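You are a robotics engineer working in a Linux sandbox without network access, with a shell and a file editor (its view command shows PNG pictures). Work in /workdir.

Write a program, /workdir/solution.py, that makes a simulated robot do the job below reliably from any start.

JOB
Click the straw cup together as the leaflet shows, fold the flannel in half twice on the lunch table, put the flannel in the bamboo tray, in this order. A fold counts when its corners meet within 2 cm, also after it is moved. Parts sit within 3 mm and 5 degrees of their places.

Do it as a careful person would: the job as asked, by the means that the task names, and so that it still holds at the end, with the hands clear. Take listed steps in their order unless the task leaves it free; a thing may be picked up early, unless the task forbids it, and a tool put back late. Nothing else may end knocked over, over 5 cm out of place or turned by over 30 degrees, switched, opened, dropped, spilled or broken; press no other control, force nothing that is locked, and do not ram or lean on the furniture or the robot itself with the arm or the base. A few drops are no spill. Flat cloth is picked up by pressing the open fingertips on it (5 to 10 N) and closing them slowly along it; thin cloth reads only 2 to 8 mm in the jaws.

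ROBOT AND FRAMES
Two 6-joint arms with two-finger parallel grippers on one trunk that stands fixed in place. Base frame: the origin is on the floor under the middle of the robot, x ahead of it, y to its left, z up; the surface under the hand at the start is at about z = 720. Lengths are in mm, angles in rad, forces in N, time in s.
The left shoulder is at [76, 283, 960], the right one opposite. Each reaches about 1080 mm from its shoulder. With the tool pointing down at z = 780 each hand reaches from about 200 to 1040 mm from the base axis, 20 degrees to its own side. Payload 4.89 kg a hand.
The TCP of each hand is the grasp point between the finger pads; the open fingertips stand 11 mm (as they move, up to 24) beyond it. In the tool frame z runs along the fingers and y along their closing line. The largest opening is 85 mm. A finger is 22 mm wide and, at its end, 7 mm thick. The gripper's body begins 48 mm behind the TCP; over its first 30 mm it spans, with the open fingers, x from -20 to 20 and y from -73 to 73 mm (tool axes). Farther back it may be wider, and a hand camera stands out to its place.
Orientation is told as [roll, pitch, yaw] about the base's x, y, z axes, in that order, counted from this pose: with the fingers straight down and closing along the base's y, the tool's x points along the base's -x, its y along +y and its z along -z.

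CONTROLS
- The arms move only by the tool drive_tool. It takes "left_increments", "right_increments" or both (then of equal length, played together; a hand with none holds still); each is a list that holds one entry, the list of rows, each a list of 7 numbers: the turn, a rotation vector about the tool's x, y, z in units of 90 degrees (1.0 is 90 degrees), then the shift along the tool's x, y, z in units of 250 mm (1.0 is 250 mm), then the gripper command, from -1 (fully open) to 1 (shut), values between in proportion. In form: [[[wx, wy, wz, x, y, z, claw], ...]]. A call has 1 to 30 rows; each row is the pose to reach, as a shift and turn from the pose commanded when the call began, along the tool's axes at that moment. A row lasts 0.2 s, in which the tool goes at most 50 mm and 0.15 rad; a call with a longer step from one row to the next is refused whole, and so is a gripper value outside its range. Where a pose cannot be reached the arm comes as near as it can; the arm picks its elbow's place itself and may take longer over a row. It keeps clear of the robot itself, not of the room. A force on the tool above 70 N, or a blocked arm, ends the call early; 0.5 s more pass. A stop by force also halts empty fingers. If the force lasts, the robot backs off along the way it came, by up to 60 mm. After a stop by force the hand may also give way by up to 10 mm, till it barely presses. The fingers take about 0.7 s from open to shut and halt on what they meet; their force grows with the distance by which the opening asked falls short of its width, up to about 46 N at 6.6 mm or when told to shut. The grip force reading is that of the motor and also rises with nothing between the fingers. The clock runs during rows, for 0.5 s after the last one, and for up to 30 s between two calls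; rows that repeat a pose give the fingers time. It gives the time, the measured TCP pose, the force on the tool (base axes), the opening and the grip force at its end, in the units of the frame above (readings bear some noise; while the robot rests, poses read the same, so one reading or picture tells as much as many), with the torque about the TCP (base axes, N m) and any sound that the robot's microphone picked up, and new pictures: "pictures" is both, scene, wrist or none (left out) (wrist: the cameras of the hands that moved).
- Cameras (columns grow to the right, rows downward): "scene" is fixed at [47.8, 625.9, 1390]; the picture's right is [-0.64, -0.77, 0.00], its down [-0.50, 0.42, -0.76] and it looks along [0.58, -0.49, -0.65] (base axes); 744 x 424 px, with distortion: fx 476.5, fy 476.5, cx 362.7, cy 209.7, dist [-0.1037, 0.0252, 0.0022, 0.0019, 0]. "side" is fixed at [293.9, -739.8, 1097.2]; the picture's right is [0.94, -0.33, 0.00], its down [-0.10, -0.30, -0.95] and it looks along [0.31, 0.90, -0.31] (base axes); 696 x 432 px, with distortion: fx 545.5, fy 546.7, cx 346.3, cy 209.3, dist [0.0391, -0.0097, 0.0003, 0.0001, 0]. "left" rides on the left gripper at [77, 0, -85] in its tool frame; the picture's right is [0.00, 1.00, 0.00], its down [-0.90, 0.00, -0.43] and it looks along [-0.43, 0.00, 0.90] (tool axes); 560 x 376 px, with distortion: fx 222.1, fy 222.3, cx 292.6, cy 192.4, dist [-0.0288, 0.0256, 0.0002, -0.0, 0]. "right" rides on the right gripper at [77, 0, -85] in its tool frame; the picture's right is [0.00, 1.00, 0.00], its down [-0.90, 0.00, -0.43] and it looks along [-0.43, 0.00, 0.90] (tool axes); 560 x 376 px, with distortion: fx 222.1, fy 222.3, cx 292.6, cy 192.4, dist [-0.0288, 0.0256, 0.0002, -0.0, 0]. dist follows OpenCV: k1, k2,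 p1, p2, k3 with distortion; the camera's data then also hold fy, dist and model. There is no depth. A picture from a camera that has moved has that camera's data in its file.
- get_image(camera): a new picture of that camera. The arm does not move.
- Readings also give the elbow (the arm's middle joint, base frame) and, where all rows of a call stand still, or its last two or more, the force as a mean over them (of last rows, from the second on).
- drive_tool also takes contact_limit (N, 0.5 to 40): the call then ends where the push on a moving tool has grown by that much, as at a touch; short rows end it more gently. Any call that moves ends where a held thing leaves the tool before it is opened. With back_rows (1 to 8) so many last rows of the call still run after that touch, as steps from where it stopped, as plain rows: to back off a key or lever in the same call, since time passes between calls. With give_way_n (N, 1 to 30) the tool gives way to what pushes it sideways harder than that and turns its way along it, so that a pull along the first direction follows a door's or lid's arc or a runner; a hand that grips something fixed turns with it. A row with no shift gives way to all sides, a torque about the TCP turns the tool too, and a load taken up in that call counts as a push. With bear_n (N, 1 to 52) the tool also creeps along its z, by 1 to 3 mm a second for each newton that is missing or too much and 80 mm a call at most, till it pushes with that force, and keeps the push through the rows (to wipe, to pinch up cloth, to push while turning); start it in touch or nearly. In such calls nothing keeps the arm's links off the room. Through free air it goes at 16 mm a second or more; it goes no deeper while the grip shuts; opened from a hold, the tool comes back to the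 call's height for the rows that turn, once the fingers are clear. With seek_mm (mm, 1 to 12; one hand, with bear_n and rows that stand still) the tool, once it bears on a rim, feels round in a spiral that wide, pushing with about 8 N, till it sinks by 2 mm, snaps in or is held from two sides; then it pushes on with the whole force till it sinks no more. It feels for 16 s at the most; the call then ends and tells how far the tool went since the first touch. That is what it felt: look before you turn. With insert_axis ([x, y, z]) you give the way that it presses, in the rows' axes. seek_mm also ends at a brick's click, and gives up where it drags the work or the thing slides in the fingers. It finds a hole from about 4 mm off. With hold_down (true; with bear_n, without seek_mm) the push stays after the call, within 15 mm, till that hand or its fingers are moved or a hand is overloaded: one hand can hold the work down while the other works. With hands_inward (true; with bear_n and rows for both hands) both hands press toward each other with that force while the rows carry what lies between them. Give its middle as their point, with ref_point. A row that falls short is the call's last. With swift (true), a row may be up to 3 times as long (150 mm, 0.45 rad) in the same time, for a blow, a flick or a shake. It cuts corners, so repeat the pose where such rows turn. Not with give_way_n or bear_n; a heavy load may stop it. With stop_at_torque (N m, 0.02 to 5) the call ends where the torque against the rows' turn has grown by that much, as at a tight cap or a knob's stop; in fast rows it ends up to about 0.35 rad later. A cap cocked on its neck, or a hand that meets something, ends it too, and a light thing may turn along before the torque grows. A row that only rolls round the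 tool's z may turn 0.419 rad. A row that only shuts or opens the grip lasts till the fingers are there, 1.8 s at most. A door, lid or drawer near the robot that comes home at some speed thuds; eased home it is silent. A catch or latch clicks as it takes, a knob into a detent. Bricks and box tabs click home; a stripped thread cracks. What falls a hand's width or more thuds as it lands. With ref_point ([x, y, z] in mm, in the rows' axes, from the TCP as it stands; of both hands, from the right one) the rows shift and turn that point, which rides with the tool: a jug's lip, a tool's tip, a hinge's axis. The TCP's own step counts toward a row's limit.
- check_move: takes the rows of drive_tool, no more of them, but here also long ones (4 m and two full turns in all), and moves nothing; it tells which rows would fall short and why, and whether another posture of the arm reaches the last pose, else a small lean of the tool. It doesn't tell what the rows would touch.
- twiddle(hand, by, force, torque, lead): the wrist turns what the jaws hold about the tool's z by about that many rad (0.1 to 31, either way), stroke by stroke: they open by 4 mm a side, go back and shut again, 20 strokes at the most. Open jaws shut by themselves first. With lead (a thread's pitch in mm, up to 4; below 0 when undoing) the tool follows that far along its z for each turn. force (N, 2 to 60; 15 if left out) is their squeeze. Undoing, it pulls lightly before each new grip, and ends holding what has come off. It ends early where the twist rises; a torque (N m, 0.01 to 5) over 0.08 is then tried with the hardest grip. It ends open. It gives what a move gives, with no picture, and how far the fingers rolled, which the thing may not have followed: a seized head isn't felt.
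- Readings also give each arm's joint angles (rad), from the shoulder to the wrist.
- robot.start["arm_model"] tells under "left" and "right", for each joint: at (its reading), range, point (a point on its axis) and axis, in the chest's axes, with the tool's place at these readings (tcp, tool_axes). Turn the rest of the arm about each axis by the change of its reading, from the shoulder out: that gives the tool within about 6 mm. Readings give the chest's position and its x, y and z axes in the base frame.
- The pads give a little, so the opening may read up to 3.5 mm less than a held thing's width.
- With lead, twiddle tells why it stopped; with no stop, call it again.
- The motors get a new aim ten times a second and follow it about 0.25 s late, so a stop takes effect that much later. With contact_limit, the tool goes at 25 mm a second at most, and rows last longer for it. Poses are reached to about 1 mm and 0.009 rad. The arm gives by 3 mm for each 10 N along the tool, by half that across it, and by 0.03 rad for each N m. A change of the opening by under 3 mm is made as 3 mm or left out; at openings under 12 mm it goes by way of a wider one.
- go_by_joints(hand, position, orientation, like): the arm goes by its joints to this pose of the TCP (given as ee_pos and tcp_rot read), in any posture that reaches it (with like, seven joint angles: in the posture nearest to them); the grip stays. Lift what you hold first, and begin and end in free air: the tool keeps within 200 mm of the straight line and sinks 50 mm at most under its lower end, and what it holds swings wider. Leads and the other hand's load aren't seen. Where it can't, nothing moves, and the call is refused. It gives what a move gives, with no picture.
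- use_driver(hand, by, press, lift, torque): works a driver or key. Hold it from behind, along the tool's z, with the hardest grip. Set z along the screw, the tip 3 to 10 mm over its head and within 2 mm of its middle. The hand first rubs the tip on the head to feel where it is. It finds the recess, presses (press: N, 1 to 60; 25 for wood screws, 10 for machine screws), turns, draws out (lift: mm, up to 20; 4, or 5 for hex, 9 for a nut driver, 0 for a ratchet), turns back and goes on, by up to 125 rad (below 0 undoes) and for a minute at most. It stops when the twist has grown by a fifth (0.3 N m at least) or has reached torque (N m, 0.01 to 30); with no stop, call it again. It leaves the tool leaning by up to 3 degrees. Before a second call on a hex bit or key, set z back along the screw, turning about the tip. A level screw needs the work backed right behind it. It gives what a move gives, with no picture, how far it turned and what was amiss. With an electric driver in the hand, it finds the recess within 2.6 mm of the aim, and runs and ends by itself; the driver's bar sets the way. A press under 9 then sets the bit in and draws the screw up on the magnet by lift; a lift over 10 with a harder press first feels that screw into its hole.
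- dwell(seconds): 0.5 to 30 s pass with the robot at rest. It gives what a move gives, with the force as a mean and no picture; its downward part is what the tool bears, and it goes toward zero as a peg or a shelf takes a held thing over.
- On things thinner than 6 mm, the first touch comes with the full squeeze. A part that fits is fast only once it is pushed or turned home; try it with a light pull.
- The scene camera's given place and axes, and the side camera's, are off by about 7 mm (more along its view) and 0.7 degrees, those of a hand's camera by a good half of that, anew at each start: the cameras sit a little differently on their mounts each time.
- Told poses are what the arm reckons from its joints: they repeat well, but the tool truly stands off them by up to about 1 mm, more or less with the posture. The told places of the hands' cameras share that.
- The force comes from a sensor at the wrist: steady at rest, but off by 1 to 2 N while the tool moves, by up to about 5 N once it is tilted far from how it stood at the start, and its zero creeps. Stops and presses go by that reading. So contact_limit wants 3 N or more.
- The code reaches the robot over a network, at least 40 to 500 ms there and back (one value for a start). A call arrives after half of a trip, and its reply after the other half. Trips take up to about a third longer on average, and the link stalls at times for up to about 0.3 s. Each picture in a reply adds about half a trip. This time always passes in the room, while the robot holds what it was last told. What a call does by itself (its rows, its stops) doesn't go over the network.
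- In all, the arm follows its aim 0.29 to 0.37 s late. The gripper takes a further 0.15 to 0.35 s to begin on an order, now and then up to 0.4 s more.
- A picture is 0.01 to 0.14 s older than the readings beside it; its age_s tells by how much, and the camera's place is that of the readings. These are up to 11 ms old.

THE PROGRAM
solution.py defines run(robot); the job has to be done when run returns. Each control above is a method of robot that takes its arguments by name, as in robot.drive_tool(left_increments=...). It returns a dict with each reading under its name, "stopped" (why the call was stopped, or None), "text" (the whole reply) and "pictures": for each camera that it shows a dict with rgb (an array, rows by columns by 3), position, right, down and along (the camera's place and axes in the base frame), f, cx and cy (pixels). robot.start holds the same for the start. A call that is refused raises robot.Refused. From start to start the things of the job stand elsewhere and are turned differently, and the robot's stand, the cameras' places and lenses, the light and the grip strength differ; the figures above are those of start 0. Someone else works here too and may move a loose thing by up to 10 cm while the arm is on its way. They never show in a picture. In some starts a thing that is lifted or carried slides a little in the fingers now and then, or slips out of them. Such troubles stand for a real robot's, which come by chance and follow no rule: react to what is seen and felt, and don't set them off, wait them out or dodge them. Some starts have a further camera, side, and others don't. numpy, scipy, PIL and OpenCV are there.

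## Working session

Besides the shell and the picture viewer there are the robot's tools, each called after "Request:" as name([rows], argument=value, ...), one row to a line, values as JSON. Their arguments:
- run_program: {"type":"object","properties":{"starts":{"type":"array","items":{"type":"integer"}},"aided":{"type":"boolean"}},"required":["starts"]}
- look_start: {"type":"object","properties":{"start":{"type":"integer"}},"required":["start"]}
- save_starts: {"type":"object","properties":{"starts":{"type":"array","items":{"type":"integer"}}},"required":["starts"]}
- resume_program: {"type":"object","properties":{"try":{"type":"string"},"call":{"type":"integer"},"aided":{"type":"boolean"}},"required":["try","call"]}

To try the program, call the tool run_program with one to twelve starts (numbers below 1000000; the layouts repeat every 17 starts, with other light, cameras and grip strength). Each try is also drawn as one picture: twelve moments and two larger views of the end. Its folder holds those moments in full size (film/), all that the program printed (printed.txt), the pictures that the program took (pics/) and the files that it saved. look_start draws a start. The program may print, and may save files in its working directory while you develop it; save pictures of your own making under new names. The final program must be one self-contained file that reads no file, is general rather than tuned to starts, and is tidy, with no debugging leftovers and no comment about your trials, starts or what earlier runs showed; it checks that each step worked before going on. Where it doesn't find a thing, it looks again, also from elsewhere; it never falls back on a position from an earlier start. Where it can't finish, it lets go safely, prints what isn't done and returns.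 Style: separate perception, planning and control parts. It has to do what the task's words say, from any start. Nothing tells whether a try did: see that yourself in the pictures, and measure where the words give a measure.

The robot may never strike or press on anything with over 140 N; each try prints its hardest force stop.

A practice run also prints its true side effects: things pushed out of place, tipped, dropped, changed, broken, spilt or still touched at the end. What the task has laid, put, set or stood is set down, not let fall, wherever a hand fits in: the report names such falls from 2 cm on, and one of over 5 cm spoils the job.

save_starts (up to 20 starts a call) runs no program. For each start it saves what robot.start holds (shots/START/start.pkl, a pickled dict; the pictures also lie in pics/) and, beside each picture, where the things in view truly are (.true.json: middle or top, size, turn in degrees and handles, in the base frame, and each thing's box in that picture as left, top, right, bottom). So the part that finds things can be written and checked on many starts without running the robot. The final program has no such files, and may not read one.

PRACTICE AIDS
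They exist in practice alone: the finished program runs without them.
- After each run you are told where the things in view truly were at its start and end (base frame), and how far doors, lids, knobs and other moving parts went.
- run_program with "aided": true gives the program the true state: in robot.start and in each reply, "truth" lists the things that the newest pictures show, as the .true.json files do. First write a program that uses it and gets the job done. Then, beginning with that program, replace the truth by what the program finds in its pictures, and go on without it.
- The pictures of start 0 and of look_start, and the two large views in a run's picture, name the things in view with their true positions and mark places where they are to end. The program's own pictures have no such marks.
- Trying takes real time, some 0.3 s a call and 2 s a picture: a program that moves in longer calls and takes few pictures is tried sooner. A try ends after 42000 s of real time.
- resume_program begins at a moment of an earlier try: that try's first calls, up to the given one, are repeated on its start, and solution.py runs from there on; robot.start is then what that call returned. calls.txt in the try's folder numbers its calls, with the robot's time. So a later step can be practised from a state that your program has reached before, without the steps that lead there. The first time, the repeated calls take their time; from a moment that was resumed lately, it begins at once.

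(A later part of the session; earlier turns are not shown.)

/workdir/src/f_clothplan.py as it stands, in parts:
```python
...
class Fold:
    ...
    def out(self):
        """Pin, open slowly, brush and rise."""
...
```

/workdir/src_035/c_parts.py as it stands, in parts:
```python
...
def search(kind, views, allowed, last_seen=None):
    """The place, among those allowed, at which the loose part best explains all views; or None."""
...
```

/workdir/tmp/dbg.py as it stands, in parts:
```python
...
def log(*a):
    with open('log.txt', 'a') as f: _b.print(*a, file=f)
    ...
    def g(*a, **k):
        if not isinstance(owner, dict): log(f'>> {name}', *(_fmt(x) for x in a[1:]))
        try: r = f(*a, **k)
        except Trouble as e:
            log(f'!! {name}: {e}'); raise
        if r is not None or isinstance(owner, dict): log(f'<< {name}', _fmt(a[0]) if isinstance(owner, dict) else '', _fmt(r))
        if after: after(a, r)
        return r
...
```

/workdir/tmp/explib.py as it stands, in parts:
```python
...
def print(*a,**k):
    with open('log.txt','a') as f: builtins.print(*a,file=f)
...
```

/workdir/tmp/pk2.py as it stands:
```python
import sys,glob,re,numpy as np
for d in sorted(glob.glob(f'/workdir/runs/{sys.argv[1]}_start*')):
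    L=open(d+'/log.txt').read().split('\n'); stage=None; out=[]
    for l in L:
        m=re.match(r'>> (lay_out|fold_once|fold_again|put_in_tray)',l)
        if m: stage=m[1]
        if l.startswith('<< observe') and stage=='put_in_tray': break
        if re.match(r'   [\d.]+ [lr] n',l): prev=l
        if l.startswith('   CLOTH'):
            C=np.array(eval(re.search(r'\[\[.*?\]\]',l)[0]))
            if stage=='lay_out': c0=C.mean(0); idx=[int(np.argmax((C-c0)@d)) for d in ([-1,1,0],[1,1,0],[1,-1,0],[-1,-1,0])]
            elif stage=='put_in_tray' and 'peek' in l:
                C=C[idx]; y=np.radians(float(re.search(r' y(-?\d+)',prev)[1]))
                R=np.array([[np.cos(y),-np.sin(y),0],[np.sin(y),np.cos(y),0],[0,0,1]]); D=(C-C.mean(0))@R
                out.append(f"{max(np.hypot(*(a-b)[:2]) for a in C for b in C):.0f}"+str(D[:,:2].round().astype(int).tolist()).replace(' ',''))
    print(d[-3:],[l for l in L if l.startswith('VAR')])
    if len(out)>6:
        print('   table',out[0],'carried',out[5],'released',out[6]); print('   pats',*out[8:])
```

Request:
run_program(starts=[272,273,274,275,277,278,283,284,285,286,287,288], aided=true)

```text
start 272: the program ran to its end; ended at 266 s after 95 calls; force stops 0; side effects: none; picture: runs/036_start272/film.png
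truly, at the start (base frame, mm): two-handled cup holder middle [649.0, -45.0, 756.0], turned -11.0 degrees; white cup liner middle [646.0, -169.0, 773.0], turned -93.0 degrees; purple name band middle [639.0, -264.0, 735.0], turned -93.0 degrees; blue straw middle [644.0, -342.0, 790.0], turned -93.0 degrees; yellow cup lid middle [556.0, -168.0, 742.0], turned -93.0 degrees; pink mouthpiece middle [548.0, -252.0, 743.0], turned -93.0 degrees; green straw cover middle [549.0, -322.0, 762.0], turned -93.0 degrees; flannel middle [595.0, 195.0, 738.0], its own corners [[499.0, 207.0, 723.0], [582.0, 133.0, 723.0], [771.0, 226.0, 723.0], [561.0, 301.0, 725.0]], 38% lying open; lunch table top [750.0, 100.0, 720.0], turned 180.0 degrees; cloth tray top [519.0, 421.0, 725.0], turned -70.0 degrees; cup parts board middle [598.0, -245.0, 742.0], turned -93.0 degrees; bamboo tray middle [519.0, 421.0, 729.0], turned -70.0 degrees; straw cup leaflet middle [914.0, 163.0, 853.0], turned -75.0 degrees
truly, at the end (base frame, mm): two-handled cup holder middle [447.0, -425.0, 756.0], turned -90.0 degrees; white cup liner middle [646.0, -169.0, 773.0], turned -93.0 degrees; purple name band middle [639.0, -264.0, 735.0], turned -93.0 degrees; blue straw middle [644.0, -342.0, 790.0], turned -93.0 degrees; yellow cup lid middle [556.0, -168.0, 742.0], turned -93.0 degrees; pink mouthpiece middle [548.0, -252.0, 743.0], turned -93.0 degrees; green straw cover middle [549.0, -322.0, 762.0], turned -93.0 degrees; flannel middle [525.0, 428.0, 740.0], its own corners [[554.0, 511.0, 747.0], [564.0, 517.0, 763.0], [547.0, 501.0, 758.0], [541.0, 507.0, 751.0]], 26% lying open; lunch table top [750.0, 100.0, 720.0], turned 180.0 degrees; cloth tray top [519.0, 421.0, 725.0], turned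 -70.0 degrees; bamboo tray middle [519.0, 421.0, 729.0], turned -70.0 degrees; cup parts board middle [598.0, -245.0, 742.0], turned -93.0 degrees; straw cup leaflet middle [914.0, 163.0, 853.0], turned -75.0 degrees

start 273: the program ran to its end; ended at 328 s after 94 calls; force stops 0; side effects: none; picture: runs/036_start273/film.png
truly, at the start (base frame, mm): two-handled cup holder middle [673.0, -20.0, 756.0], turned 111.0 degrees; white cup liner middle [690.0, -167.0, 773.0], turned -90.0 degrees; purple name band middle [687.0, -263.0, 735.0], turned -90.0 degrees; blue straw middle [695.0, -340.0, 790.0], turned -90.0 degrees; yellow cup lid middle [600.0, -170.0, 742.0], turned -90.0 degrees; pink mouthpiece middle [595.0, -255.0, 743.0], turned -90.0 degrees; green straw cover middle [600.0, -325.0, 762.0], turned -90.0 degrees; flannel middle [645.0, 195.0, 738.0], its own corners [[549.0, 207.0, 723.0], [632.0, 133.0, 723.0], [821.0, 226.0, 723.0], [611.0, 301.0, 725.0]], 38% lying open; lunch table top [800.0, 100.0, 720.0], turned 180.0 degrees; cloth tray top [665.0, 436.0, 725.0], turned -86.0 degrees; cup parts board middle [645.0, -245.0, 742.0], turned -90.0 degrees; bamboo tray middle [665.0, 436.0, 729.0], turned -86.0 degrees
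truly, at the end (base frame, mm): two-handled cup holder middle [497.0, -416.0, 756.0], turned 90.0 degrees; white cup liner middle [690.0, -167.0, 773.0], turned -90.0 degrees; purple name band middle [687.0, -263.0, 735.0], turned -90.0 degrees; blue straw middle [695.0, -340.0, 790.0], turned -90.0 degrees; yellow cup lid middle [600.0, -170.0, 742.0], turned -90.0 degrees; pink mouthpiece middle [595.0, -255.0, 743.0], turned -90.0 degrees; green straw cover middle [600.0, -325.0, 762.0], turned -90.0 degrees; flannel middle [666.0, 435.0, 739.0], its own corners [[709.0, 522.0, 728.0], [713.0, 518.0, 743.0], [714.0, 514.0, 738.0], [704.0, 521.0, 734.0]], 26% lying open; lunch table top [800.0, 100.0, 720.0], turned 180.0 degrees; cloth tray top [665.0, 436.0, 725.0], turned -86.0 degrees; bamboo tray middle [665.0, 436.0, 729.0], turned -86.0 degrees; cup parts board middle [645.0, -245.0, 742.0], turned -90.0 degrees

start 274: the program ran to its end; ended at 299 s after 95 calls; force stops 0; side effects: none; picture: runs/036_start274/film.png
truly, at the start (base frame, mm): two-handled cup holder middle [623.0, -55.0, 756.0], turned -2.0 degrees; white cup liner middle [590.0, -217.0, 773.0], turned -90.0 degrees; purple name band middle [587.0, -313.0, 735.0], turned -90.0 degrees; blue straw middle [595.0, -390.0, 790.0], turned -90.0 degrees; yellow cup lid middle [500.0, -220.0, 742.0], turned -90.0 degrees; pink mouthpiece middle [495.0, -305.0, 743.0], turned -90.0 degrees; green straw cover middle [500.0, -375.0, 762.0], turned -90.0 degrees; flannel middle [545.0, 143.0, 740.0], its own corners [[450.0, 157.0, 723.0], [532.0, 83.0, 723.0], [719.0, 176.0, 723.0], [507.0, 241.0, 757.0]], 35% lying open; lunch table top [700.0, 50.0, 720.0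], turned 180.0 degrees; cloth tray top [563.0, 322.0, 725.0], turned -93.0 degrees; bamboo tray middle [563.0, 322.0, 729.0], turned -93.0 degrees; straw cup leaflet middle [868.0, 147.0, 853.0], turned -104.0 degrees; cup parts board middle [545.0, -295.0, 742.0], turned -90.0 degrees
truly, at the end (base frame, mm): two-handled cup holder middle [397.0, -471.0, 756.0], turned -90.0 degrees; white cup liner middle [590.0, -217.0, 773.0], turned -90.0 degrees; purple name band middle [587.0, -313.0, 735.0], turned -90.0 degrees; blue straw middle [595.0, -390.0, 790.0], turned -90.0 degrees; yellow cup lid middle [500.0, -220.0, 742.0], turned -90.0 degrees; pink mouthpiece middle [495.0, -305.0, 743.0], turned -90.0 degrees; green straw cover middle [500.0, -375.0, 762.0], turned -90.0 degrees; flannel middle [550.0, 318.0, 740.0], its own corners [[615.0, 385.0, 728.0], [624.0, 388.0, 739.0], [614.0, 378.0, 737.0], [605.0, 384.0, 736.0]], 25% lying open; lunch table top [700.0, 50.0, 720.0], turned 180.0 degrees; cloth tray top [563.0, 322.0, 725.0], turned -93.0 degrees; bamboo tray middle [563.0, 322.0, 729.0], turned -93.0 degrees; cup parts board middle [545.0, -295.0, 742.0], turned -90.0 degrees; straw cup leaflet middle [868.0, 147.0, 853.0], turned -104.0 degrees

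start 275: the program ran to its end; ended at 352 s after 124 calls; force stops 0; side effects: none; picture: runs/036_start275/film.png
truly, at the start (base frame, mm): two-handled cup holder middle [764.0, -62.0, 756.0], turned -139.0 degrees; white cup liner middle [761.0, -222.0, 773.0], turned -95.0 degrees; purple name band middle [750.0, -317.0, 735.0], turned -95.0 degrees; blue straw middle [752.0, -395.0, 790.0], turned -95.0 degrees; yellow cup lid middle [671.0, -218.0, 742.0], turned -95.0 degrees; pink mouthpiece middle [659.0, -302.0, 743.0], turned -95.0 degrees; green straw cover middle [658.0, -372.0, 762.0], turned -95.0 degrees; flannel middle [695.0, 145.0, 738.0], its own corners [[599.0, 157.0, 723.0], [682.0, 83.0, 723.0], [871.0, 176.0, 723.0], [661.0, 251.0, 725.0]], 38% lying open; lunch table top [850.0, 50.0, 720.0], turned 180.0 degrees; cloth tray top [612.0, 354.0, 725.0], turned -65.0 degrees; cup parts board middle [710.0, -296.0, 742.0], turned -95.0 degrees; bamboo tray middle [612.0, 354.0, 729.0], turned -65.0 degrees
truly, at the end (base frame, mm): two-handled cup holder middle [547.0, -481.0, 756.0], turned -90.0 degrees; white cup liner middle [761.0, -222.0, 773.0], turned -95.0 degrees; purple name band middle [750.0, -317.0, 735.0], turned -95.0 degrees; blue straw middle [752.0, -395.0, 790.0], turned -95.0 degrees; yellow cup lid middle [671.0, -218.0, 742.0], turned -95.0 degrees; pink mouthpiece middle [659.0, -302.0, 743.0], turned -95.0 degrees; green straw cover middle [658.0, -372.0, 762.0], turned -95.0 degrees; flannel middle [608.0, 343.0, 742.0], its own corners [[652.0, 440.0, 731.0], [638.0, 438.0, 747.0], [618.0, 349.0, 749.0], [635.0, 440.0, 738.0]], 28% lying open; lunch table top [850.0, 50.0, 720.0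], turned 180.0 degrees; cloth tray top [612.0, 354.0, 725.0], turned -65.0 degrees; bamboo tray middle [612.0, 354.0, 729.0], turned -65.0 degrees; cup parts board middle [710.0, -296.0, 742.0], turned -95.0 degrees

start 277: the program ran to its end; ended at 340 s after 100 calls; force stops 0; side effects: none; picture: runs/036_start277/film.png
truly, at the start (base frame, mm): two-handled cup holder middle [703.0, -32.0, 756.0], turned 85.0 degrees; white cup liner middle [746.0, -168.0, 773.0], turned -94.0 degrees; purple name band middle [736.0, -263.0, 735.0], turned -94.0 degrees; blue straw middle [739.0, -341.0, 790.0], turned -94.0 degrees; yellow cup lid middle [656.0, -165.0, 742.0], turned -94.0 degrees; pink mouthpiece middle [645.0, -249.0, 743.0], turned -94.0 degrees; green straw cover middle [645.0, -319.0, 762.0], turned -94.0 degrees; flannel middle [696.0, 194.0, 739.0], its own corners [[600.0, 207.0, 723.0], [682.0, 133.0, 723.0], [871.0, 224.0, 723.0], [663.0, 288.0, 757.0]], 36% lying open; lunch table top [850.0, 100.0, 720.0], turned 180.0 degrees; cloth tray top [705.0, 381.0, 725.0], turned -86.0 degrees; cup parts board middle [696.0, -243.0, 742.0], turned -94.0 degrees; bamboo tray middle [705.0, 381.0, 729.0], turned -86.0 degrees; straw cup leaflet middle [1005.0, 68.0, 853.0], turned -102.0 degrees
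truly, at the end (base frame, mm): two-handled cup holder middle [547.0, -419.0, 756.0], turned 90.0 degrees; white cup liner middle [746.0, -168.0, 773.0], turned -94.0 degrees; purple name band middle [736.0, -263.0, 735.0], turned -94.0 degrees; blue straw middle [739.0, -341.0, 790.0], turned -94.0 degrees; yellow cup lid middle [656.0, -165.0, 742.0], turned -94.0 degrees; pink mouthpiece middle [645.0, -249.0, 743.0], turned -94.0 degrees; green straw cover middle [645.0, -319.0, 762.0], turned -94.0 degrees; flannel middle [698.0, 390.0, 740.0], its own corners [[750.0, 480.0, 728.0], [755.0, 460.0, 750.0], [740.0, 456.0, 740.0], [745.0, 470.0, 739.0]], 26% lying open; lunch table top [850.0, 100.0, 720.0], turned 180.0 degrees; cloth tray top [705.0, 381.0, 725.0], turned -86.0 degrees; bamboo tray middle [705.0, 381.0, 729.0], turned -86.0 degrees; cup parts board middle [696.0, -243.0, 742.0], turned -94.0 degrees; straw cup leaflet middle [1005.0, 68.0, 853.0], turned -102.0 degrees

start 278: the program ran to its end; ended at 384 s after 128 calls; force stops 0; side effects: none; picture: runs/036_start278/film.png
truly, at the start (base frame, mm): two-handled cup holder middle [713.0, -18.0, 756.0], turned 83.0 degrees; white cup liner middle [745.0, -168.0, 773.0], turned -84.0 degrees; purple name band middle [751.0, -263.0, 735.0], turned -84.0 degrees; blue straw middle [767.0, -339.0, 790.0], turned -84.0 degrees; yellow cup lid middle [656.0, -179.0, 742.0], turned -84.0 degrees; pink mouthpiece middle [577.0, -191.0, 728.0], turned -60.0 degrees; green straw cover middle [671.0, -334.0, 762.0], turned -84.0 degrees; flannel middle [695.0, 195.0, 738.0], its own corners [[599.0, 207.0, 723.0], [682.0, 133.0, 723.0], [871.0, 226.0, 723.0], [665.0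, 300.0, 724.0]], 37% lying open; lunch table top [850.0, 100.0, 720.0], turned 180.0 degrees; cloth tray top [651.0, 406.0, 725.0], turned -83.0 degrees; cup parts board middle [708.0, -250.0, 742.0], turned -84.0 degrees; bamboo tray middle [651.0, 406.0, 729.0], turned -83.0 degrees
truly, at the end (base frame, mm): two-handled cup holder middle [547.0, -433.0, 756.0], turned 90.0 degrees; white cup liner middle [745.0, -168.0, 773.0], turned -84.0 degrees; purple name band middle [751.0, -263.0, 735.0], turned -84.0 degrees; blue straw middle [767.0, -339.0, 790.0], turned -84.0 degrees; yellow cup lid middle [656.0, -179.0, 742.0], turned -84.0 degrees; pink mouthpiece middle [577.0, -191.0, 728.0], turned -60.0 degrees; green straw cover middle [671.0, -334.0, 762.0], turned -84.0 degrees; flannel middle [651.0, 415.0, 741.0], its own corners [[706.0, 497.0, 728.0], [702.0, 492.0, 740.0], [719.0, 466.0, 734.0], [700.0, 492.0, 734.0]], 27% lying open; lunch table top [850.0, 100.0, 720.0], turned 180.0 degrees; cloth tray top [651.0, 406.0, 725.0], turned -83.0 degrees; bamboo tray middle [651.0, 406.0, 729.0], turned -83.0 degrees; cup parts board middle [708.0, -250.0, 742.0], turned -84.0 degrees; straw cup leaflet middle [1029.0, 120.0, 853.0], turned -104.0 degrees

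start 283: the program ran to its end; ended at 294 s after 95 calls; force stops 0; side effects: none; picture: runs/036_start283/film.png
truly, at the start (base frame, mm): two-handled cup holder middle [714.0, -121.0, 756.0], turned 93.0 degrees; white cup liner middle [740.0, -267.0, 773.0], turned -90.0 degrees; purple name band middle [737.0, -363.0, 735.0], turned -90.0 degrees; blue straw middle [745.0, -440.0, 790.0], turned -90.0 degrees; yellow cup lid middle [650.0, -270.0, 742.0], turned -90.0 degrees; pink mouthpiece middle [645.0, -355.0, 743.0], turned -90.0 degrees; green straw cover middle [650.0, -425.0, 762.0], turned -90.0 degrees; flannel middle [695.0, 95.0, 738.0], its own corners [[599.0, 107.0, 723.0], [682.0, 33.0, 723.0], [871.0, 127.0, 723.0], [661.0, 202.0, 725.0]], 38% lying open; lunch table top [850.0, 0.0, 720.0], turned -180.0 degrees; cloth tray top [718.0, 350.0, 725.0], turned -112.0 degrees; cup parts board middle [695.0, -345.0, 742.0], turned -90.0 degrees; bamboo tray middle [718.0, 350.0, 729.0], turned -112.0 degrees
truly, at the end (base frame, mm): two-handled cup holder middle [547.0, -520.0, 756.0], turned 90.0 degrees; white cup liner middle [740.0, -267.0, 773.0], turned -90.0 degrees; purple name band middle [737.0, -363.0, 735.0], turned -90.0 degrees; blue straw middle [745.0, -440.0, 790.0], turned -90.0 degrees; yellow cup lid middle [650.0, -270.0, 742.0], turned -90.0 degrees; pink mouthpiece middle [645.0, -355.0, 743.0], turned -90.0 degrees; green straw cover middle [650.0, -425.0, 762.0], turned -90.0 degrees; flannel middle [703.0, 344.0, 740.0], its own corners [[693.0, 433.0, 728.0], [691.0, 444.0, 728.0], [703.0, 433.0, 728.0], [676.0, 419.0, 736.0]], 28% lying open; lunch table top [850.0, 0.0, 720.0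], turned -180.0 degrees; cloth tray top [718.0, 350.0, 725.0], turned -112.0 degrees; bamboo tray middle [718.0, 350.0, 729.0], turned -112.0 degrees; cup parts board middle [695.0, -345.0, 742.0], turned -90.0 degrees; straw cup leaflet middle [1015.0, -1.0, 853.0], turned -80.0 degrees

start 284: the program ran to its end; ended at 348 s after 113 calls; force stops 0; side effects: none; picture: runs/036_start284/film.png
truly, at the start (base frame, mm): two-handled cup holder middle [682.0, 9.0, 756.0], turned -168.0 degrees; white cup liner middle [690.0, -117.0, 773.0], turned -90.0 degrees; purple name band middle [687.0, -213.0, 735.0], turned -90.0 degrees; blue straw middle [695.0, -290.0, 790.0], turned -90.0 degrees; yellow cup lid middle [600.0, -120.0, 742.0], turned -90.0 degrees; pink mouthpiece middle [595.0, -205.0, 743.0], turned -90.0 degrees; green straw cover middle [600.0, -275.0, 762.0], turned -90.0 degrees; flannel middle [645.0, 245.0, 740.0], its own corners [[550.0, 258.0, 723.0], [632.0, 183.0, 723.0], [820.0, 278.0, 723.0], [613.0, 352.0, 741.0]], 37% lying open; lunch table top [800.0, 150.0, 720.0], turned 180.0 degrees; cloth tray top [576.0, 444.0, 725.0], turned -111.0 degrees; cup parts board middle [645.0, -195.0, 742.0], turned -90.0 degrees; bamboo tray middle [576.0, 444.0, 729.0], turned -111.0 degrees
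truly, at the end (base frame, mm): two-handled cup holder middle [497.0, -377.0, 756.0], turned -90.0 degrees; white cup liner middle [690.0, -117.0, 773.0], turned -90.0 degrees; purple name band middle [687.0, -213.0, 735.0], turned -90.0 degrees; blue straw middle [695.0, -290.0, 790.0], turned -90.0 degrees; yellow cup lid middle [600.0, -120.0, 742.0], turned -90.0 degrees; pink mouthpiece middle [595.0, -205.0, 743.0], turned -90.0 degrees; green straw cover middle [600.0, -275.0, 762.0], turned -90.0 degrees; flannel middle [570.0, 442.0, 740.0], its own corners [[523.0, 527.0, 728.0], [521.0, 518.0, 744.0], [531.0, 524.0, 738.0], [525.0, 521.0, 734.0]], 26% lying open; lunch table top [800.0, 150.0, 720.0], turned 180.0 degrees; cloth tray top [576.0, 444.0, 725.0], turned -111.0 degrees; bamboo tray middle [576.0, 444.0, 729.0], turned -111.0 degrees; cup parts board middle [645.0, -195.0, 742.0], turned -90.0 degrees; straw cup leaflet middle [982.0, 232.0, 853.0], turned -81.0 degrees

start 285: the program ran to its end; ended at 321 s after 100 calls; force stops 0; side effects: none; picture: runs/036_start285/film.png
truly, at the start (base frame, mm): two-handled cup holder middle [603.0, -72.0, 756.0], turned 84.0 degrees; white cup liner middle [640.0, -217.0, 773.0], turned -90.0 degrees; purple name band middle [637.0, -313.0, 735.0], turned -90.0 degrees; blue straw middle [645.0, -390.0, 790.0], turned -90.0 degrees; yellow cup lid middle [550.0, -220.0, 742.0], turned -90.0 degrees; pink mouthpiece middle [545.0, -305.0, 743.0], turned -90.0 degrees; green straw cover middle [550.0, -375.0, 762.0], turned -90.0 degrees; flannel middle [595.0, 145.0, 738.0], its own corners [[499.0, 157.0, 723.0], [582.0, 83.0, 723.0], [771.0, 176.0, 723.0],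 [561.0, 251.0, 725.0]], 38% lying open; lunch table top [750.0, 50.0, 720.0], turned 180.0 degrees; cloth tray top [535.0, 386.0, 725.0], turned -96.0 degrees; cup parts board middle [595.0, -295.0, 742.0], turned -90.0 degrees; bamboo tray middle [535.0, 386.0, 729.0], turned -96.0 degrees; straw cup leaflet middle [922.0, -15.0, 853.0], turned -89.0 degrees
truly, at the end (base frame, mm): two-handled cup holder middle [448.0, -469.0, 756.0], turned 90.0 degrees; white cup liner middle [640.0, -217.0, 773.0], turned -90.0 degrees; purple name band middle [637.0, -313.0, 735.0], turned -90.0 degrees; blue straw middle [645.0, -390.0, 790.0], turned -90.0 degrees; yellow cup lid middle [550.0, -220.0, 742.0], turned -90.0 degrees; pink mouthpiece middle [545.0, -305.0, 743.0], turned -90.0 degrees; green straw cover middle [550.0, -375.0, 762.0], turned -90.0 degrees; flannel middle [545.0, 377.0, 740.0], its own corners [[608.0, 455.0, 728.0], [600.0, 455.0, 743.0], [589.0, 444.0, 740.0], [598.0, 458.0, 734.0]], 26% lying open; lunch table top [750.0, 50.0, 720.0], turned 180.0 degrees; cloth tray top [535.0, 386.0, 725.0], turned -96.0 degrees; bamboo tray middle [535.0, 386.0, 729.0], turned -96.0 degrees; cup parts board middle [595.0, -295.0, 742.0], turned -90.0 degrees

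start 286: the program ran to its end; ended at 341 s after 97 calls; force stops 0; side effects: none; picture: runs/036_start286/film.png
truly, at the start (base frame, mm): two-handled cup holder middle [623.0, -136.0, 756.0], turned 17.0 degrees; white cup liner middle [640.0, -267.0, 773.0], turned -90.0 degrees; purple name band middle [637.0, -363.0, 735.0], turned -90.0 degrees; blue straw middle [645.0, -440.0, 790.0], turned -90.0 degrees; yellow cup lid middle [550.0, -270.0, 742.0], turned -90.0 degrees; pink mouthpiece middle [699.0, -269.0, 728.0], turned -23.0 degrees; green straw cover middle [550.0, -425.0, 762.0], turned -90.0 degrees; flannel middle [596.0, 94.0, 739.0], its own corners [[500.0, 107.0, 723.0], [582.0, 33.0, 723.0], [770.0, 128.0, 723.0], [566.0, 200.0, 724.0]], 36% lying open; lunch table top [750.0, 0.0, 720.0], turned -180.0 degrees; cloth tray top [584.0, 307.0, 725.0], turned -105.0 degrees; bamboo tray middle [584.0, 307.0, 729.0], turned -105.0 degrees; cup parts board middle [595.0, -345.0, 742.0], turned -90.0 degrees; straw cup leaflet middle [914.0, 86.0, 853.0], turned -83.0 degrees
truly, at the end (base frame, mm): two-handled cup holder middle [447.0, -521.0, 756.0], turned 90.0 degrees; white cup liner middle [640.0, -267.0, 773.0], turned -90.0 degrees; purple name band middle [637.0, -363.0, 735.0], turned -90.0 degrees; blue straw middle [645.0, -440.0, 790.0], turned -90.0 degrees; yellow cup lid middle [550.0, -270.0, 742.0], turned -90.0 degrees; pink mouthpiece middle [699.0, -269.0, 728.0], turned -23.0 degrees; green straw cover middle [550.0, -425.0, 762.0], turned -90.0 degrees; flannel middle [582.0, 317.0, 740.0], its own corners [[653.0, 400.0, 744.0], [660.0, 353.0, 728.0], [628.0, 374.0, 743.0], [638.0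, 377.0, 739.0]], 28% lying open; lunch table top [750.0, 0.0, 720.0], turned -180.0 degrees; cloth tray top [584.0, 307.0, 725.0], turned -105.0 degrees; bamboo tray middle [584.0, 307.0, 729.0], turned -105.0 degrees; cup parts board middle [595.0, -345.0, 742.0], turned -90.0 degrees; straw cup leaflet middle [914.0, 86.0, 853.0], turned -83.0 degrees
Not done: put the flannel in the tray (the flannel hangs over the rim).

start 287: the program ran to its end; ended at 301 s after 95 calls; force stops 0; side effects: none; picture: runs/036_start287/film.png
truly, at the start (base frame, mm): two-handled cup holder middle [709.0, -54.0, 756.0], turned 176.0 degrees; white cup liner middle [690.0, -167.0, 773.0], turned -90.0 degrees; purple name band middle [687.0, -263.0, 735.0], turned -90.0 degrees; blue straw middle [695.0, -340.0, 790.0], turned -90.0 degrees; yellow cup lid middle [600.0, -170.0, 742.0], turned -90.0 degrees; pink mouthpiece middle [595.0, -255.0, 743.0], turned -90.0 degrees; green straw cover middle [600.0, -325.0, 762.0], turned -90.0 degrees; flannel middle [645.0, 195.0, 739.0], its own corners [[550.0, 207.0, 723.0], [632.0, 133.0, 723.0], [819.0, 223.0, 723.0], [607.0, 297.0, 740.0]], 36% lying open; lunch table top [800.0, 100.0, 720.0], turned 180.0 degrees; cloth tray top [599.0, 415.0, 725.0], turned -111.0 degrees; cup parts board middle [645.0, -245.0, 742.0], turned -90.0 degrees; straw cup leaflet middle [974.0, 219.0, 853.0], turned -77.0 degrees; bamboo tray middle [599.0, 415.0, 729.0], turned -111.0 degrees
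truly, at the end (base frame, mm): two-handled cup holder middle [497.0, -419.0, 756.0], turned 90.0 degrees; white cup liner middle [690.0, -167.0, 773.0], turned -90.0 degrees; purple name band middle [687.0, -263.0, 735.0], turned -90.0 degrees; blue straw middle [695.0, -340.0, 790.0], turned -90.0 degrees; yellow cup lid middle [600.0, -170.0, 742.0], turned -90.0 degrees; pink mouthpiece middle [595.0, -255.0, 743.0], turned -90.0 degrees; green straw cover middle [600.0, -325.0, 762.0], turned -90.0 degrees; flannel middle [595.0, 419.0, 739.0], its own corners [[568.0, 503.0, 728.0], [564.0, 515.0, 734.0], [577.0, 510.0, 728.0], [561.0, 498.0, 733.0]], 27% lying open; lunch table top [800.0, 100.0, 720.0], turned 180.0 degrees; cloth tray top [599.0, 415.0, 725.0], turned -111.0 degrees; bamboo tray middle [599.0, 415.0, 729.0], turned -111.0 degrees; cup parts board middle [645.0, -245.0, 742.0], turned -90.0 degrees; straw cup leaflet middle [974.0, 219.0, 853.0], turned -77.0 degrees

start 288: the program ran to its end; ended at 297 s after 96 calls; force stops 0; side effects: none; picture: runs/036_start288/film.png
truly, at the start (base frame, mm): two-handled cup holder middle [776.0, -101.0, 756.0], turned -129.0 degrees; white cup liner middle [755.0, -272.0, 773.0], turned -96.0 degrees; purple name band middle [742.0, -367.0, 735.0], turned -96.0 degrees; blue straw middle [742.0, -445.0, 790.0], turned -96.0 degrees; yellow cup lid middle [665.0, -265.0, 742.0], turned -96.0 degrees; pink mouthpiece middle [651.0, -349.0, 743.0], turned -96.0 degrees; green straw cover middle [649.0, -419.0, 762.0], turned -96.0 degrees; flannel middle [695.0, 95.0, 738.0], its own corners [[599.0, 107.0, 723.0], [682.0, 33.0, 723.0], [871.0, 126.0, 723.0],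 [661.0, 201.0, 725.0]], 38% lying open; lunch table top [850.0, 0.0, 720.0], turned 180.0 degrees; cloth tray top [654.0, 338.0, 725.0], turned -57.0 degrees; cup parts board middle [702.0, -345.0, 742.0], turned -96.0 degrees; bamboo tray middle [654.0, 338.0, 729.0], turned -57.0 degrees
truly, at the end (base frame, mm): two-handled cup holder middle [547.0, -528.0, 756.0], turned -90.0 degrees; white cup liner middle [755.0, -272.0, 773.0], turned -96.0 degrees; purple name band middle [742.0, -367.0, 735.0], turned -96.0 degrees; blue straw middle [742.0, -445.0, 790.0], turned -96.0 degrees; yellow cup lid middle [665.0, -265.0, 742.0], turned -96.0 degrees; pink mouthpiece middle [651.0, -349.0, 743.0], turned -96.0 degrees; green straw cover middle [649.0, -419.0, 762.0], turned -96.0 degrees; flannel middle [654.0, 345.0, 739.0], its own corners [[655.0, 444.0, 728.0], [668.0, 440.0, 742.0], [670.0, 438.0, 737.0], [652.0, 440.0, 734.0]], 27% lying open; lunch table top [850.0, 0.0, 720.0], turned 180.0 degrees; cloth tray top [654.0, 338.0, 725.0], turned -57.0 degrees; bamboo tray middle [654.0, 338.0, 729.0], turned -57.0 degrees; cup parts board middle [702.0, -345.0, 742.0], turned -96.0 degrees
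```

```bash
cd /workdir; python3 tmp/fs2.py 036 | cut -c1-330; python3 tmp/pk1.py 036 r; python3 tmp/pk2.py 036 | grep -v pats; ls runs/036_start272/pics | wc -l
```

```text
036_start272 0(24,22) 
   spread: (0.38 y217 t55) (0.43 y63 t51) f5/-0 g3.8 f4/-0 g6.1 (1.0 y49 t12 [295,294,294,299]r7) (1.0 y49 t12 [295,295,294,299]r7) 
   fold_o: f5/-0 f5/-0 g2.6 z16,21 g-8,-6 s-20,44 t38 [291,153,295,149]r12 
   fold_a: f7/-0 g9.0 MAX 33 [[-4,-18],[-5,-12],[-9,14]] z[3,8,13,19] t45 [153,171,126,136]r26 
   put_in: f14/-1 g11.2 MAX 25 [[2,-13],[-6,-11],[1,12]] z[27,31,38,43] t53 [158,140,149,151]r6
036_start273 1(30,22) 
   spread: (0.38 y217 t55) (0.41 y58 t51) f4/-0 g4.0 f3/-1 g6.1 (0.99 y54 t16 [295,290,292,294]r11) (0.99 y54 t16 [295,290,292,294]r11) 
   fold_o: f5/-0 f5/-0 g2.4 z14,19 g-2,0 s-19,35 t40 [291,145,296,145]r6 
   fold_a: f7/-0 g6.4 MAX 24 [[2,-18],[-7,-8],[-9,4]] z[3,9,15,26] t40 [141,149,143,150]r7 
   put_in: f13/-0 g10.4 MAX 12 [[1,-5],[-9,2],[-5,3]] z[8,14,18,23] t40 [152,148,149,149]r11
036_start274 2(35,22) 
   spread: (0.35 y164 t54) (0.44 y16 t47) f5/-0 g3.8 f4/-0 g6.4 (1.0 y24 t13 [294,301,297,294]r9) (1.0 y24 t13 [294,301,297,294]r9) 
   fold_o: f5/-0 f4/-0 g2.6 z25,16 g-9,-2 s-13,39 t34 [292,155,297,143]r13 
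   fold_a: f7/-0 g8.0 MAX 25 [[-1,-8],[-5,4],[4,17]] z[3,9,10,9] t39 [151,158,146,149]r5 
   put_in: f14/-1 g10.9 MAX 19 [[-1,-10],[-7,-1],[3,9]] z[8,16,17,19] t45 [158,148,151,145]r9
036_start275 3(24,30) 
   spread: (0.38 y167 t55) (0.42 y16 t51) f3/-1 g4.2 f3/-1 g6.1 (1.0 y5 t11 [291,292,294,297]r8) (1.0 y5 t11 [291,292,294,297]r8) 
   fold_o: f4/-1 f4/-1 g2.3 !!ot between the fingers z19,8 g-8,-62 s-13,67 t40 [280,170,291,144]r14 
   fold_a: f5/-1 g5.7 MAX 94 [[-6,-14],[-72,-60],[-10,9]] z[3,9,16,17] t66 [142,179,131,169]r22 
   put_in: f10/-1 g9.1 MAX 92 [[-9,-2],[-73,-55],[-12,12]] z[14,20,14,26] t62 [141,173,133,155]r22 f10/-1 g9.9 MAX 94 [[-10,-1],[-76,-55],[-15,9]] z[19,22,14,27] t61 [140,175,138,154]r26 f10/-1 g10.6 MAX 97 [[7,-15],[-69,-69],[4,-14]] z[11,18,29,27] t59 [186,108,177,163]r29
036_start277 5(30,30) 
   spread: (0.36 y213 t55) (0.4 y66 t53) f4/-0 g4.1 f4/-1 g5.6 (1.0 y40 t12 [297,297,298,302]r9) (1.0 y40 t12 [297,297,298,302]r9) 
   fold_o: SLIDE (1.0 y68 t11 [304,291,300,302]r7) f4/-1 f5/-0 g2.7 z24,22 g-11,-3 s-6,40 t39 [299,147,301,146]r7 
   fold_a: f7/-1 g7.1 MAX 22 [[-4,-3],[-3,-14],[-7,7]] z[3,11,15,26] t45 [141,156,142,152]r5 
   put_in: f13/-1 g11.2 MAX 26 [[-9,-7],[-21,-15],[-21,1]] z[8,19,20,30] t44 [160,152,164,138]r10
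036_start278 6(35,30) 
   spread: (0.37 y216 t55) (0.41 y62 t52) f4/-0 g4.1 f4/0 g4.8 (0.99 y45 t10 [290,288,289,296]r8) (0.99 y45 t10 [290,288,289,296]r8) 
   fold_o: SLIDE (1.0 y71 t11 [295,284,294,295]r9) f5/1 f4/-0 g4.4 z16,13 g-4,-4 s-15,37 t43 [282,141,294,144]r5 
   fold_a: f7/0 g8.0 MAX 32 [[-2,-15],[-23,10],[-6,7]] z[3,9,6,17] t40 [144,142,151,155]r9 
   put_in: f15/-0 g10.9 MAX 34 [[-4,-7],[-32,9],[-4,-5]] z[8,14,14,20] t44 [149,153,158,162]r19
036_start283 11(24,22) 
   spread: (0.38 y117 t55) (0.42 y-39 t50) f4/-0 g3.5 f3/-1 g5.5 (1.0 y-48 t12 [290,295,295,295]r7) (1.0 y-48 t12 [290,295,295,295]r7) 
   fold_o: f4/-1 f5/-0 g2.3 z16,21 g-7,-7 s-21,44 t29 [288,164,291,147]r23 
   fold_a: f6/-1 g9.6 MAX 33 [[-4,-21],[-18,8],[0,12]] z[3,11,4,5] t37 [142,167,154,144]r13 
   put_in: f13/-1 g11.6 MAX 30 [[5,-21],[-8,6],[8,8]] z[8,16,8,8] t43 [143,149,161,150]r10
036_start284 12(30,22) 
   spread: (0.37 y268 t55) (0.4 y107 t51) f4/-1 g3.6 f3/-1 g6.0 (1.0 y107 t12 [288,291,292,290]r7) (1.0 y107 t12 [288,292,292,290]r7) 
   fold_o: f5/-0 f4/-1 g3.6 z21,14 g-9,-5 s-15,40 t38 [281,143,290,142]r5 
   fold_a: f7/3 f7/-1 g6.8 MAX 12 [[-4,-11],[-4,-7],[-3,0]] z[3,9,14,25] t46 [136,145,142,143]r12 
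   put_in: f14/0 g10.4 MAX 12 [[-4,-5],[-9,-1],[-1,-9]] z[8,14,18,24] t49 [155,148,152,155]r13
036_start285 13(35,22) 
   spread: (0.38 y167 t55) (0.38 y16 t49) f3/-1 g4.8 f4/-0 g6.7 (1.0 y-8 t11 [300,298,300,304]r7) (1.0 y-8 t11 [300,298,300,304]r7) 
   fold_o: SLIDE (1.0 y14 t10 [304,292,303,304]r8) f5/0 f4/-1 g2.4 z18,14 g0,-1 s-13,36 t33 [304,147,305,148]r7 
   fold_a: f7/-1 g6.7 MAX 17 [[3,-11],[-4,-17],[-5,0]] z[3,9,15,23] t42 [138,159,141,158]r6 
   put_in: f13/-1 g10.9 MAX 22 [[5,-9],[-8,-21],[1,-8]] z[8,14,20,23] t48 [162,150,153,133]r13
036_start286 14(24,30) 
   spread: (0.36 y117 t55) (0.38 y-43 t49) f4/-0 g3.7 f3/-1 g6.3 (1.0 y-48 t12 [291,294,295,297]r6) (1.0 y-48 t12 [291,294,295,297]r6) 
   fold_o: f5/-0 f5/-0 g2.2 z15,25 g-14,-28 s-23,48 t41 [290,159,290,162]r15 
   fold_a: f7/-0 g8.5 MAX 43 [[-11,-24],[-8,-26],[-5,16]] z[3,8,13,3] t42 [134,178,156,143]r8 
   put_in: f14/-1 g11.5 MAX 48 [[-23,-14],[-27,-24],[-47,8]] z[24,19,23,8] t45 [191,166,167,136]r18 !!nel hangs over the rim
036_start287 15(30,30) 
   spread: (0.36 y215 t55) (0.4 y62 t53) f5/0 g4.0 f4/0 g5.3 (1.0 y50 t13 [294,291,295,295]r7) (1.0 y50 t13 [294,291,295,295]r7) 
   fold_o: f6/1 f5/0 g2.3 z14,16 g-4,-2 s-10,39 t32 [288,150,291,142]r9 
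   fold_a: f7/0 g9.6 MAX 25 [[-2,-10],[-13,9],[1,15]] z[3,9,4,8] t37 [148,152,149,152]r5 
   put_in: f13/-0 g11.9 MAX 20 [[4,-8],[-5,10],[9,9]] z[8,13,8,14] t40 [154,151,157,149]r11
036_start288 16(35,30) 
   spread: (0.38 y117 t55) (0.42 y-30 t50) f4/-1 g3.6 f4/-1 g6.3 (1.0 y-37 t12 [295,296,298,299]r7) (1.0 y-37 t12 [295,296,298,299]r7) 
   fold_o: f4/-1 f5/-0 g2.3 z14,14 g-1,-1 s-14,36 t39 [291,144,296,146]r8 
   fold_a: f6/-1 g8.4 MAX 24 [[0,-14],[-4,-3],[-6,10]] z[3,9,12,13] t37 [145,159,148,150]r4 
   put_in: f14/-1 g12.4 MAX 18 [[-1,-5],[-14,7],[-12,7]] z[8,14,17,22] t41 [148,149,156,148]r10
272 r hand -1,-4,3 -1,3,6 -1,3,18 -1,3,76 -1,4,47 -2,4,24 0,-1,10 | g 2.6
      up 21,49,10 22,48,10 7,43,21 7,43,21  | bottom -1,-2 1,0 2,0 1,-1 1,-1
273 r hand -2,-5,3 1,3,8 1,3,20 1,3,79 0,3,50 -1,4,26 2,5,14 | g 2.4
      up 12,43,14 12,42,14 1,34,19 1,34,19  | bottom 0,0 3,1 3,1 1,-1 1,-1
274 r hand -3,-7,3 -2,3,7 -2,3,7 -2,2,20 -2,3,78 -2,4,49 -2,4,25 | g 2.6
      up 21,45,25 9,41,14 7,41,13 4,38,16 4,38,16  | bottom 0,0 0,-1 2,0 2,0 2,-1 2,-1
275 r hand 1,-4,3 0,2,5 1,2,4 0,2,15 0,3,74 0,5,45 -11,-17,8 | g 2.3
      up 63,66,8 63,66,8  | bottom 0,0 0,-1 1,-1
277 r hand -1,-4,3 0,2,8 -1,2,20 0,3,79 0,4,50 -1,4,26 -1,0,11 | g 2.7
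      up 21,45,11 21,45,12 7,41,22 7,41,22  | bottom 0,0 6,2 5,2 4,1 4,1
278 r hand -2,-12,3 1,2,5 1,2,5 0,2,17 2,3,75 2,4,46 3,4,22 | g 4.4
      up 23,49,22 12,44,11 7,43,9 4,39,13 4,39,13  | bottom 0,0 0,-1 1,3 1,3 0,2 0,2
283 r hand 2,-5,3 -2,2,6 -2,2,19 -2,3,77 -1,3,48 -1,4,24 0,0,10 | g 2.3
      up 23,48,10 23,48,11 11,42,21 11,42,21  | bottom 0,-1 4,-1 5,-1 4,-2 4,-2
284 r hand -2,-13,3 -1,2,6 -1,3,18 -1,3,77 -1,3,49 0,4,24 6,9,20 | g 3.6
      up 14,47,20 10,44,15 5,39,14 5,39,14  | bottom 0,0 1,1 1,2 0,-1 0,-1
285 r hand 0,-7,3 1,3,9 1,3,9 1,3,22 1,3,81 1,3,52 0,3,28 | g 2.4
      up 20,47,28 9,44,18 4,41,14 2,35,14 2,35,14  | bottom 0,0 0,0 1,1 1,0 1,-1 1,-1
286 r hand 0,-5,3 0,3,5 0,3,17 1,4,75 0,4,46 1,5,23 1,-1,9 | g 2.2
      up 23,49,9 22,48,11 7,51,25 7,51,25  | bottom -18,-1 -19,3 -20,3 -21,3 -21,3
287 r hand 0,-10,3 0,2,6 0,2,18 0,3,76 0,4,48 -1,5,24 0,-1,10 | g 2.3
      up 22,46,10 22,46,10 4,39,16 4,39,16  | bottom -1,0 3,1 3,1 2,0 2,0
288 r hand 2,-6,3 -1,4,8 -1,4,8 0,3,20 0,3,79 -1,4,50 -1,5,26 | g 2.3
      up 22,44,26 13,43,14 12,43,14 3,35,14 3,35,14  | bottom 0,0 -1,-1 4,2 3,2 2,-1 2,-1
272 ['VAR 0 (24, 22)']
   table 33[[-1,6],[-9,-11],[-5,-6],[15,11]] carried 23[[1,2],[-9,1],[-5,0],[13,-4]] released 25[[1,3],[-9,-6],[-1,-9],[8,13]]
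273 ['VAR 1 (30, 22)']
   table 24[[1,7],[-12,-6],[1,-4],[10,4]] carried 24[[2,2],[-13,1],[1,0],[10,-3]] released 12[[-3,2],[-6,-2],[6,-1],[3,1]]
274 ['VAR 2 (35, 22)']
   table 25[[-3,-2],[-8,-9],[4,-2],[6,13]] carried 16[[-2,2],[-8,-3],[3,0],[8,1]] released 19[[-1,1],[-6,-7],[4,-4],[3,10]]
275 ['VAR 3 (24, 30)']
277 ['VAR 5 (30, 30)']
   table 22[[-1,4],[0,-1],[-8,-9],[9,5]] carried 31[[9,18],[-3,-4],[-10,-6],[4,-8]] released 26[[-7,12],[-4,1],[2,-13],[10,0]]
278 ['VAR 6 (35, 30)']
   table 32[[-6,5],[-14,-8],[17,-3],[3,6]] carried 31[[-5,0],[-14,-3],[16,6],[4,-3]] released 34[[-7,8],[-9,0],[22,-9],[-7,1]]
283 ['VAR 11 (24, 22)']
   table 33[[-4,4],[-15,-14],[15,-3],[4,13]] carried 23[[-5,1],[-11,-5],[12,2],[3,2]] released 30[[2,0],[-19,-7],[12,-4],[5,11]]
284 ['VAR 12 (30, 22)']
   table 12[[1,5],[-3,-6],[-1,-3],[3,3]] carried 8[[1,1],[-4,-1],[-1,0],[3,-1]] released 12[[0,5],[-1,-1],[6,-1],[-6,-2]]
285 ['VAR 13 (35, 22)']
   table 17[[3,6],[-6,0],[-4,-9],[7,3]] carried 13[[3,3],[-6,1],[-3,-3],[6,-1]] released 22[[4,8],[-4,3],[1,-13],[-1,2]]
286 ['VAR 14 (24, 30)']
   table 43[[0,10],[-5,-15],[-10,-15],[14,20]] carried 25[[1,3],[-6,-3],[-9,-5],[14,5]] released 48[[-17,19],[-4,-5],[-7,-16],[28,2]]
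287 ['VAR 15 (30, 30)']
   table 25[[-5,0],[-10,-9],[10,-2],[5,11]] carried 22[[-5,1],[-11,-2],[11,0],[5,1]] released 20[[-1,-3],[-9,-5],[10,-1],[0,9]]
288 ['VAR 16 (35, 30)']
   table 24[[0,3],[-10,-7],[0,-2],[10,6]] carried 21[[0,1],[-11,-1],[0,0],[10,0]] released 18[[-7,2],[-9,-3],[9,0],[7,1]]
108
```

```bash
cd /workdir; cat > tmp/pk3.py <<'E'
import sys,glob,re,numpy as np
# second fold: corners at each peek, relative to the bottom corner (x toward the robot, y left)
for d in sorted(glob.glob(f'/workdir/runs/{sys.argv[1]}_start*')):
    L=open(d+'/log.txt').read().split('\n'); stage=None; out=[]; b0=None
    for l in L:
        m=re.match(r'>> (lay_out|fold_once|fold_again|put_in_tray)',l)
        if m: stage=m[1]
        if re.match(r'   [\d.]+ l n',l): P=np.array(eval(re.search(r'> (\[.*?\])',l)[1])); g=re.search(r' g([\d.]+)',l)[1]
        if l.startswith('   CLOTH'):
            C=np.array(eval(re.search(r'\[\[.*?\]\]',l)[0]))
            if stage=='lay_out': c0=C.mean(0); idx=[int(np.argmax((C-c0)@d)) for d in ([-1,1,0],[1,1,0],[-1,-1,0],[1,-1,0])]
            elif stage=='fold_again' and 'peek' in l:
                C=C[idx]
                if b0 is None: b0=C[0]*[1,1,0]; u=(C[0]-C[2])*[1,1,0]; u/=np.linalg.norm(u); R=np.array([np.cross([0,0,1],u),u,[0,0,1]]).T
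                f=lambda v:','.join(f'{x:.0f}' for x in v)
                out.append(f"g{g} T {f((C[2]-P*[1,1,0])@R)} 3 {f((C[3]-P*[1,1,0])@R)}"+(f" B {f((C[0]-b0)@R)[:-2]} h {f((P-b0)@R)}" if len(out)>2 else ''))
    print(d[-3:],' | '.join(out))
E
python3 tmp/pk3.py 036; python3 tmp/pk1.py 036 l | grep up
```

```text
272 g64.6 T 63,-22,4 3 55,22,21 | g19.2 T 44,-32,4 3 60,11,21 | g9.3 T 38,-32,3 3 56,9,30 | g9.0 T 38,-31,11 3 56,16,40 B 0,-1 h -64,-245,41 | g9.0 T 56,-16,23 3 58,20,38 B 0,-1 h -66,-52,51 | g64.0 T 62,-9,19 3 62,-36,13 B 2,0 h -66,25,129
273 g65.3 T 60,-19,4 3 56,15,19 | g19.2 T 46,-32,5 3 56,1,24 | g6.4 T 37,-31,8 3 56,10,32 | g6.4 T 37,-32,19 3 54,18,41 B 0,-2 h -60,-247,41 | g6.4 T 53,-16,28 3 52,22,45 B 1,-1 h -62,-54,51 | g64.0 T 52,-17,26 3 53,-29,15 B -1,1 h -61,22,130
274 g65.3 T 64,-20,4 3 60,19,16 | g19.8 T 46,-35,3 3 58,4,31 | g8.0 T 41,-41,16 3 59,4,31 | g8.0 T 42,-39,26 3 58,8,43 B 0,0 h -64,-244,41 | g8.0 T 46,-35,38 3 57,14,54 B 0,0 h -64,-51,51 | g64.3 T 67,-14,9 3 57,-26,10 B -2,-4 h -63,26,129
275 g65.4 T 61,-26,4 3 -4,39,8 | g18.2 T 39,-27,9 3 -2,19,3 | g5.7 T 33,-22,12 3 -2,11,3 | g5.7 T 35,-20,22 3 -2,14,12 B 0,0 h -61,-235,39 | g5.3 T 30,-22,32 3 -8,2,13 B 0,0 h -62,-53,50 | g64.2 T 54,-12,17 3 -11,-79,16 B 1,2 h -62,24,130
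277 g65.3 T 62,-20,4 3 56,19,22 | g19.2 T 50,-32,6 3 58,8,26 | g8.0 T 36,-35,3 3 60,11,29 | g7.1 T 39,-34,17 3 57,19,39 B 0,-1 h -62,-246,40 | g7.1 T 51,-23,25 3 57,17,42 B 1,-2 h -65,-49,50 | g64.4 T 58,-22,26 3 61,-43,15 B -1,-1 h -66,28,129
278 g65.3 T 62,-25,4 3 57,11,13 | g19.6 T 42,-34,7 3 48,10,36 | g8.0 T 36,-31,8 3 48,13,39 | g8.0 T 37,-31,20 3 46,22,49 B 0,-1 h -64,-240,42 | g7.7 T 56,-10,29 3 44,23,59 B 1,0 h -64,-54,50 | g63.9 T 60,-14,17 3 44,-10,6 B 2,2 h -64,23,129
283 g65.2 T 64,-26,4 3 56,18,21 | g17.1 T 46,-35,5 3 59,6,27 | g9.9 T 31,-37,3 3 59,7,26 | g9.6 T 35,-34,7 3 59,11,37 B 0,0 h -65,-239,40 | g9.6 T 32,-34,31 3 53,26,52 B 0,0 h -65,-51,51 | g64.4 T 67,-14,5 3 48,-17,4 B 1,0 h -65,26,129
284 g65.2 T 65,-30,4 3 59,10,14 | g65.2 T 65,-26,4 3 59,12,13 | g20.0 T 50,-36,9 3 57,-1,23 | g8.0 T 38,-35,14 3 59,0,27 B 0,-1 h -66,-244,31 | g6.8 T 39,-36,23 3 59,11,40 B 0,-1 h -65,-243,41 | g6.8 T 51,-25,30 3 57,12,52 B 0,0 h -65,-51,51 | g64.4 T 62,-29,25 3 60,-36,14 B 0,-4 h -65,25,130
285 g65.3 T 62,-15,4 3 58,20,14 | g19.5 T 48,-32,3 3 59,2,17 | g7.7 T 42,-29,3 3 60,5,17 | g6.7 T 41,-30,10 3 60,7,25 B 0,-4 h -62,-255,41 | g6.7 T 48,-24,24 3 56,19,35 B 2,-5 h -62,-52,51 | g64.3 T 59,-32,23 3 58,-49,15 B 0,-6 h -64,26,129
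286 g65.1 T 62,-24,4 3 36,25,25 | g19.2 T 38,-36,10 3 38,7,27 | g8.9 T 35,-34,22 3 37,3,28 | g8.5 T 34,-34,32 3 52,18,25 B -0,-1 h -62,-241,40 | g7.8 T 40,-29,43 3 54,20,24 B -0,-1 h -64,-51,51 | g63.6 T 63,-14,3 3 53,-56,13 B 1,-6 h -65,25,129
287 g65.3 T 64,-24,3 3 61,15,16 | g18.8 T 48,-33,5 3 59,4,30 | g9.6 T 31,-36,3 3 59,7,32 | g9.6 T 36,-32,6 3 57,12,44 B 0,0 h -64,-241,42 | g9.6 T 32,-33,32 3 54,21,56 B 0,0 h -64,-53,51 | g64.0 T 63,-11,8 3 49,-16,4 B -2,-2 h -63,24,130
288 g65.1 T 64,-21,4 3 62,15,14 | g18.9 T 55,-3,3 3 56,6,33 | g8.4 T 51,-12,3 3 59,4,32 | g8.4 T 37,-23,3 3 59,7,41 B 0,0 h -63,-243,40 | g8.4 T 34,-24,25 3 58,14,50 B 0,-1 h -64,-52,50 | g64.5 T 57,-12,13 3 58,-25,12 B -2,3 h -64,25,129
      up 14,-20,15 14,-20,15 8,-21,16 8,-21,16  | bottom -1,0 1,-2 2,-2 0,-1 0,-1
      up 14,-26,26 6,-21,18 2,-21,14 2,-21,14  | bottom -1,0 1,-3 1,-3 0,-2 0,-2
      up 20,-28,23 20,-29,10 20,-30,10 7,-16,25 7,-16,25  | bottom -1,0 -2,0 -1,-4 -1,-4 -2,-3 -2,-3
      up 40,-30,38 24,-27,34  | bottom 0,0 -2,0 -3,0
      up 24,-20,10 24,-20,10 12,-7,24 12,-7,24  | bottom 0,1 2,-2 2,-2 1,-1 1,-1
      up 26,-29,33 16,-23,26 9,-18,17 8,-16,16 8,-16,16  | bottom 2,1 1,1 5,-2 5,-1 4,-1 4,-1
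      up 13,-24,14 13,-25,14 10,-24,16 10,-24,16  | bottom 1,-1 4,-4 4,-5 3,-3 3,-3
      up 21,-24,26 16,-17,22 10,-16,21 10,-16,21  | bottom 0,0 2,-2 3,-3 1,-1 1,-1
      up 20,-22,32 11,-18,26 2,-12,16 0,-13,18 0,-13,18  | bottom 1,0 -3,-1 1,-1 1,-2 0,0 0,0
      up 13,-21,14 13,-21,14 9,-20,15 9,-20,15  | bottom -7,3 -3,2 -3,1 -5,3 -5,3
      up 18,-24,28 8,-15,16 3,-14,14 3,-14,14  | bottom -2,0 0,-5 0,-5 -1,-4 -1,-4
      up 21,-28,35 12,-21,26 4,-16,18 0,-16,14 0,-16,14  | bottom 0,0 -2,1 0,-3 0,-3 -1,-2 -1,-2
```

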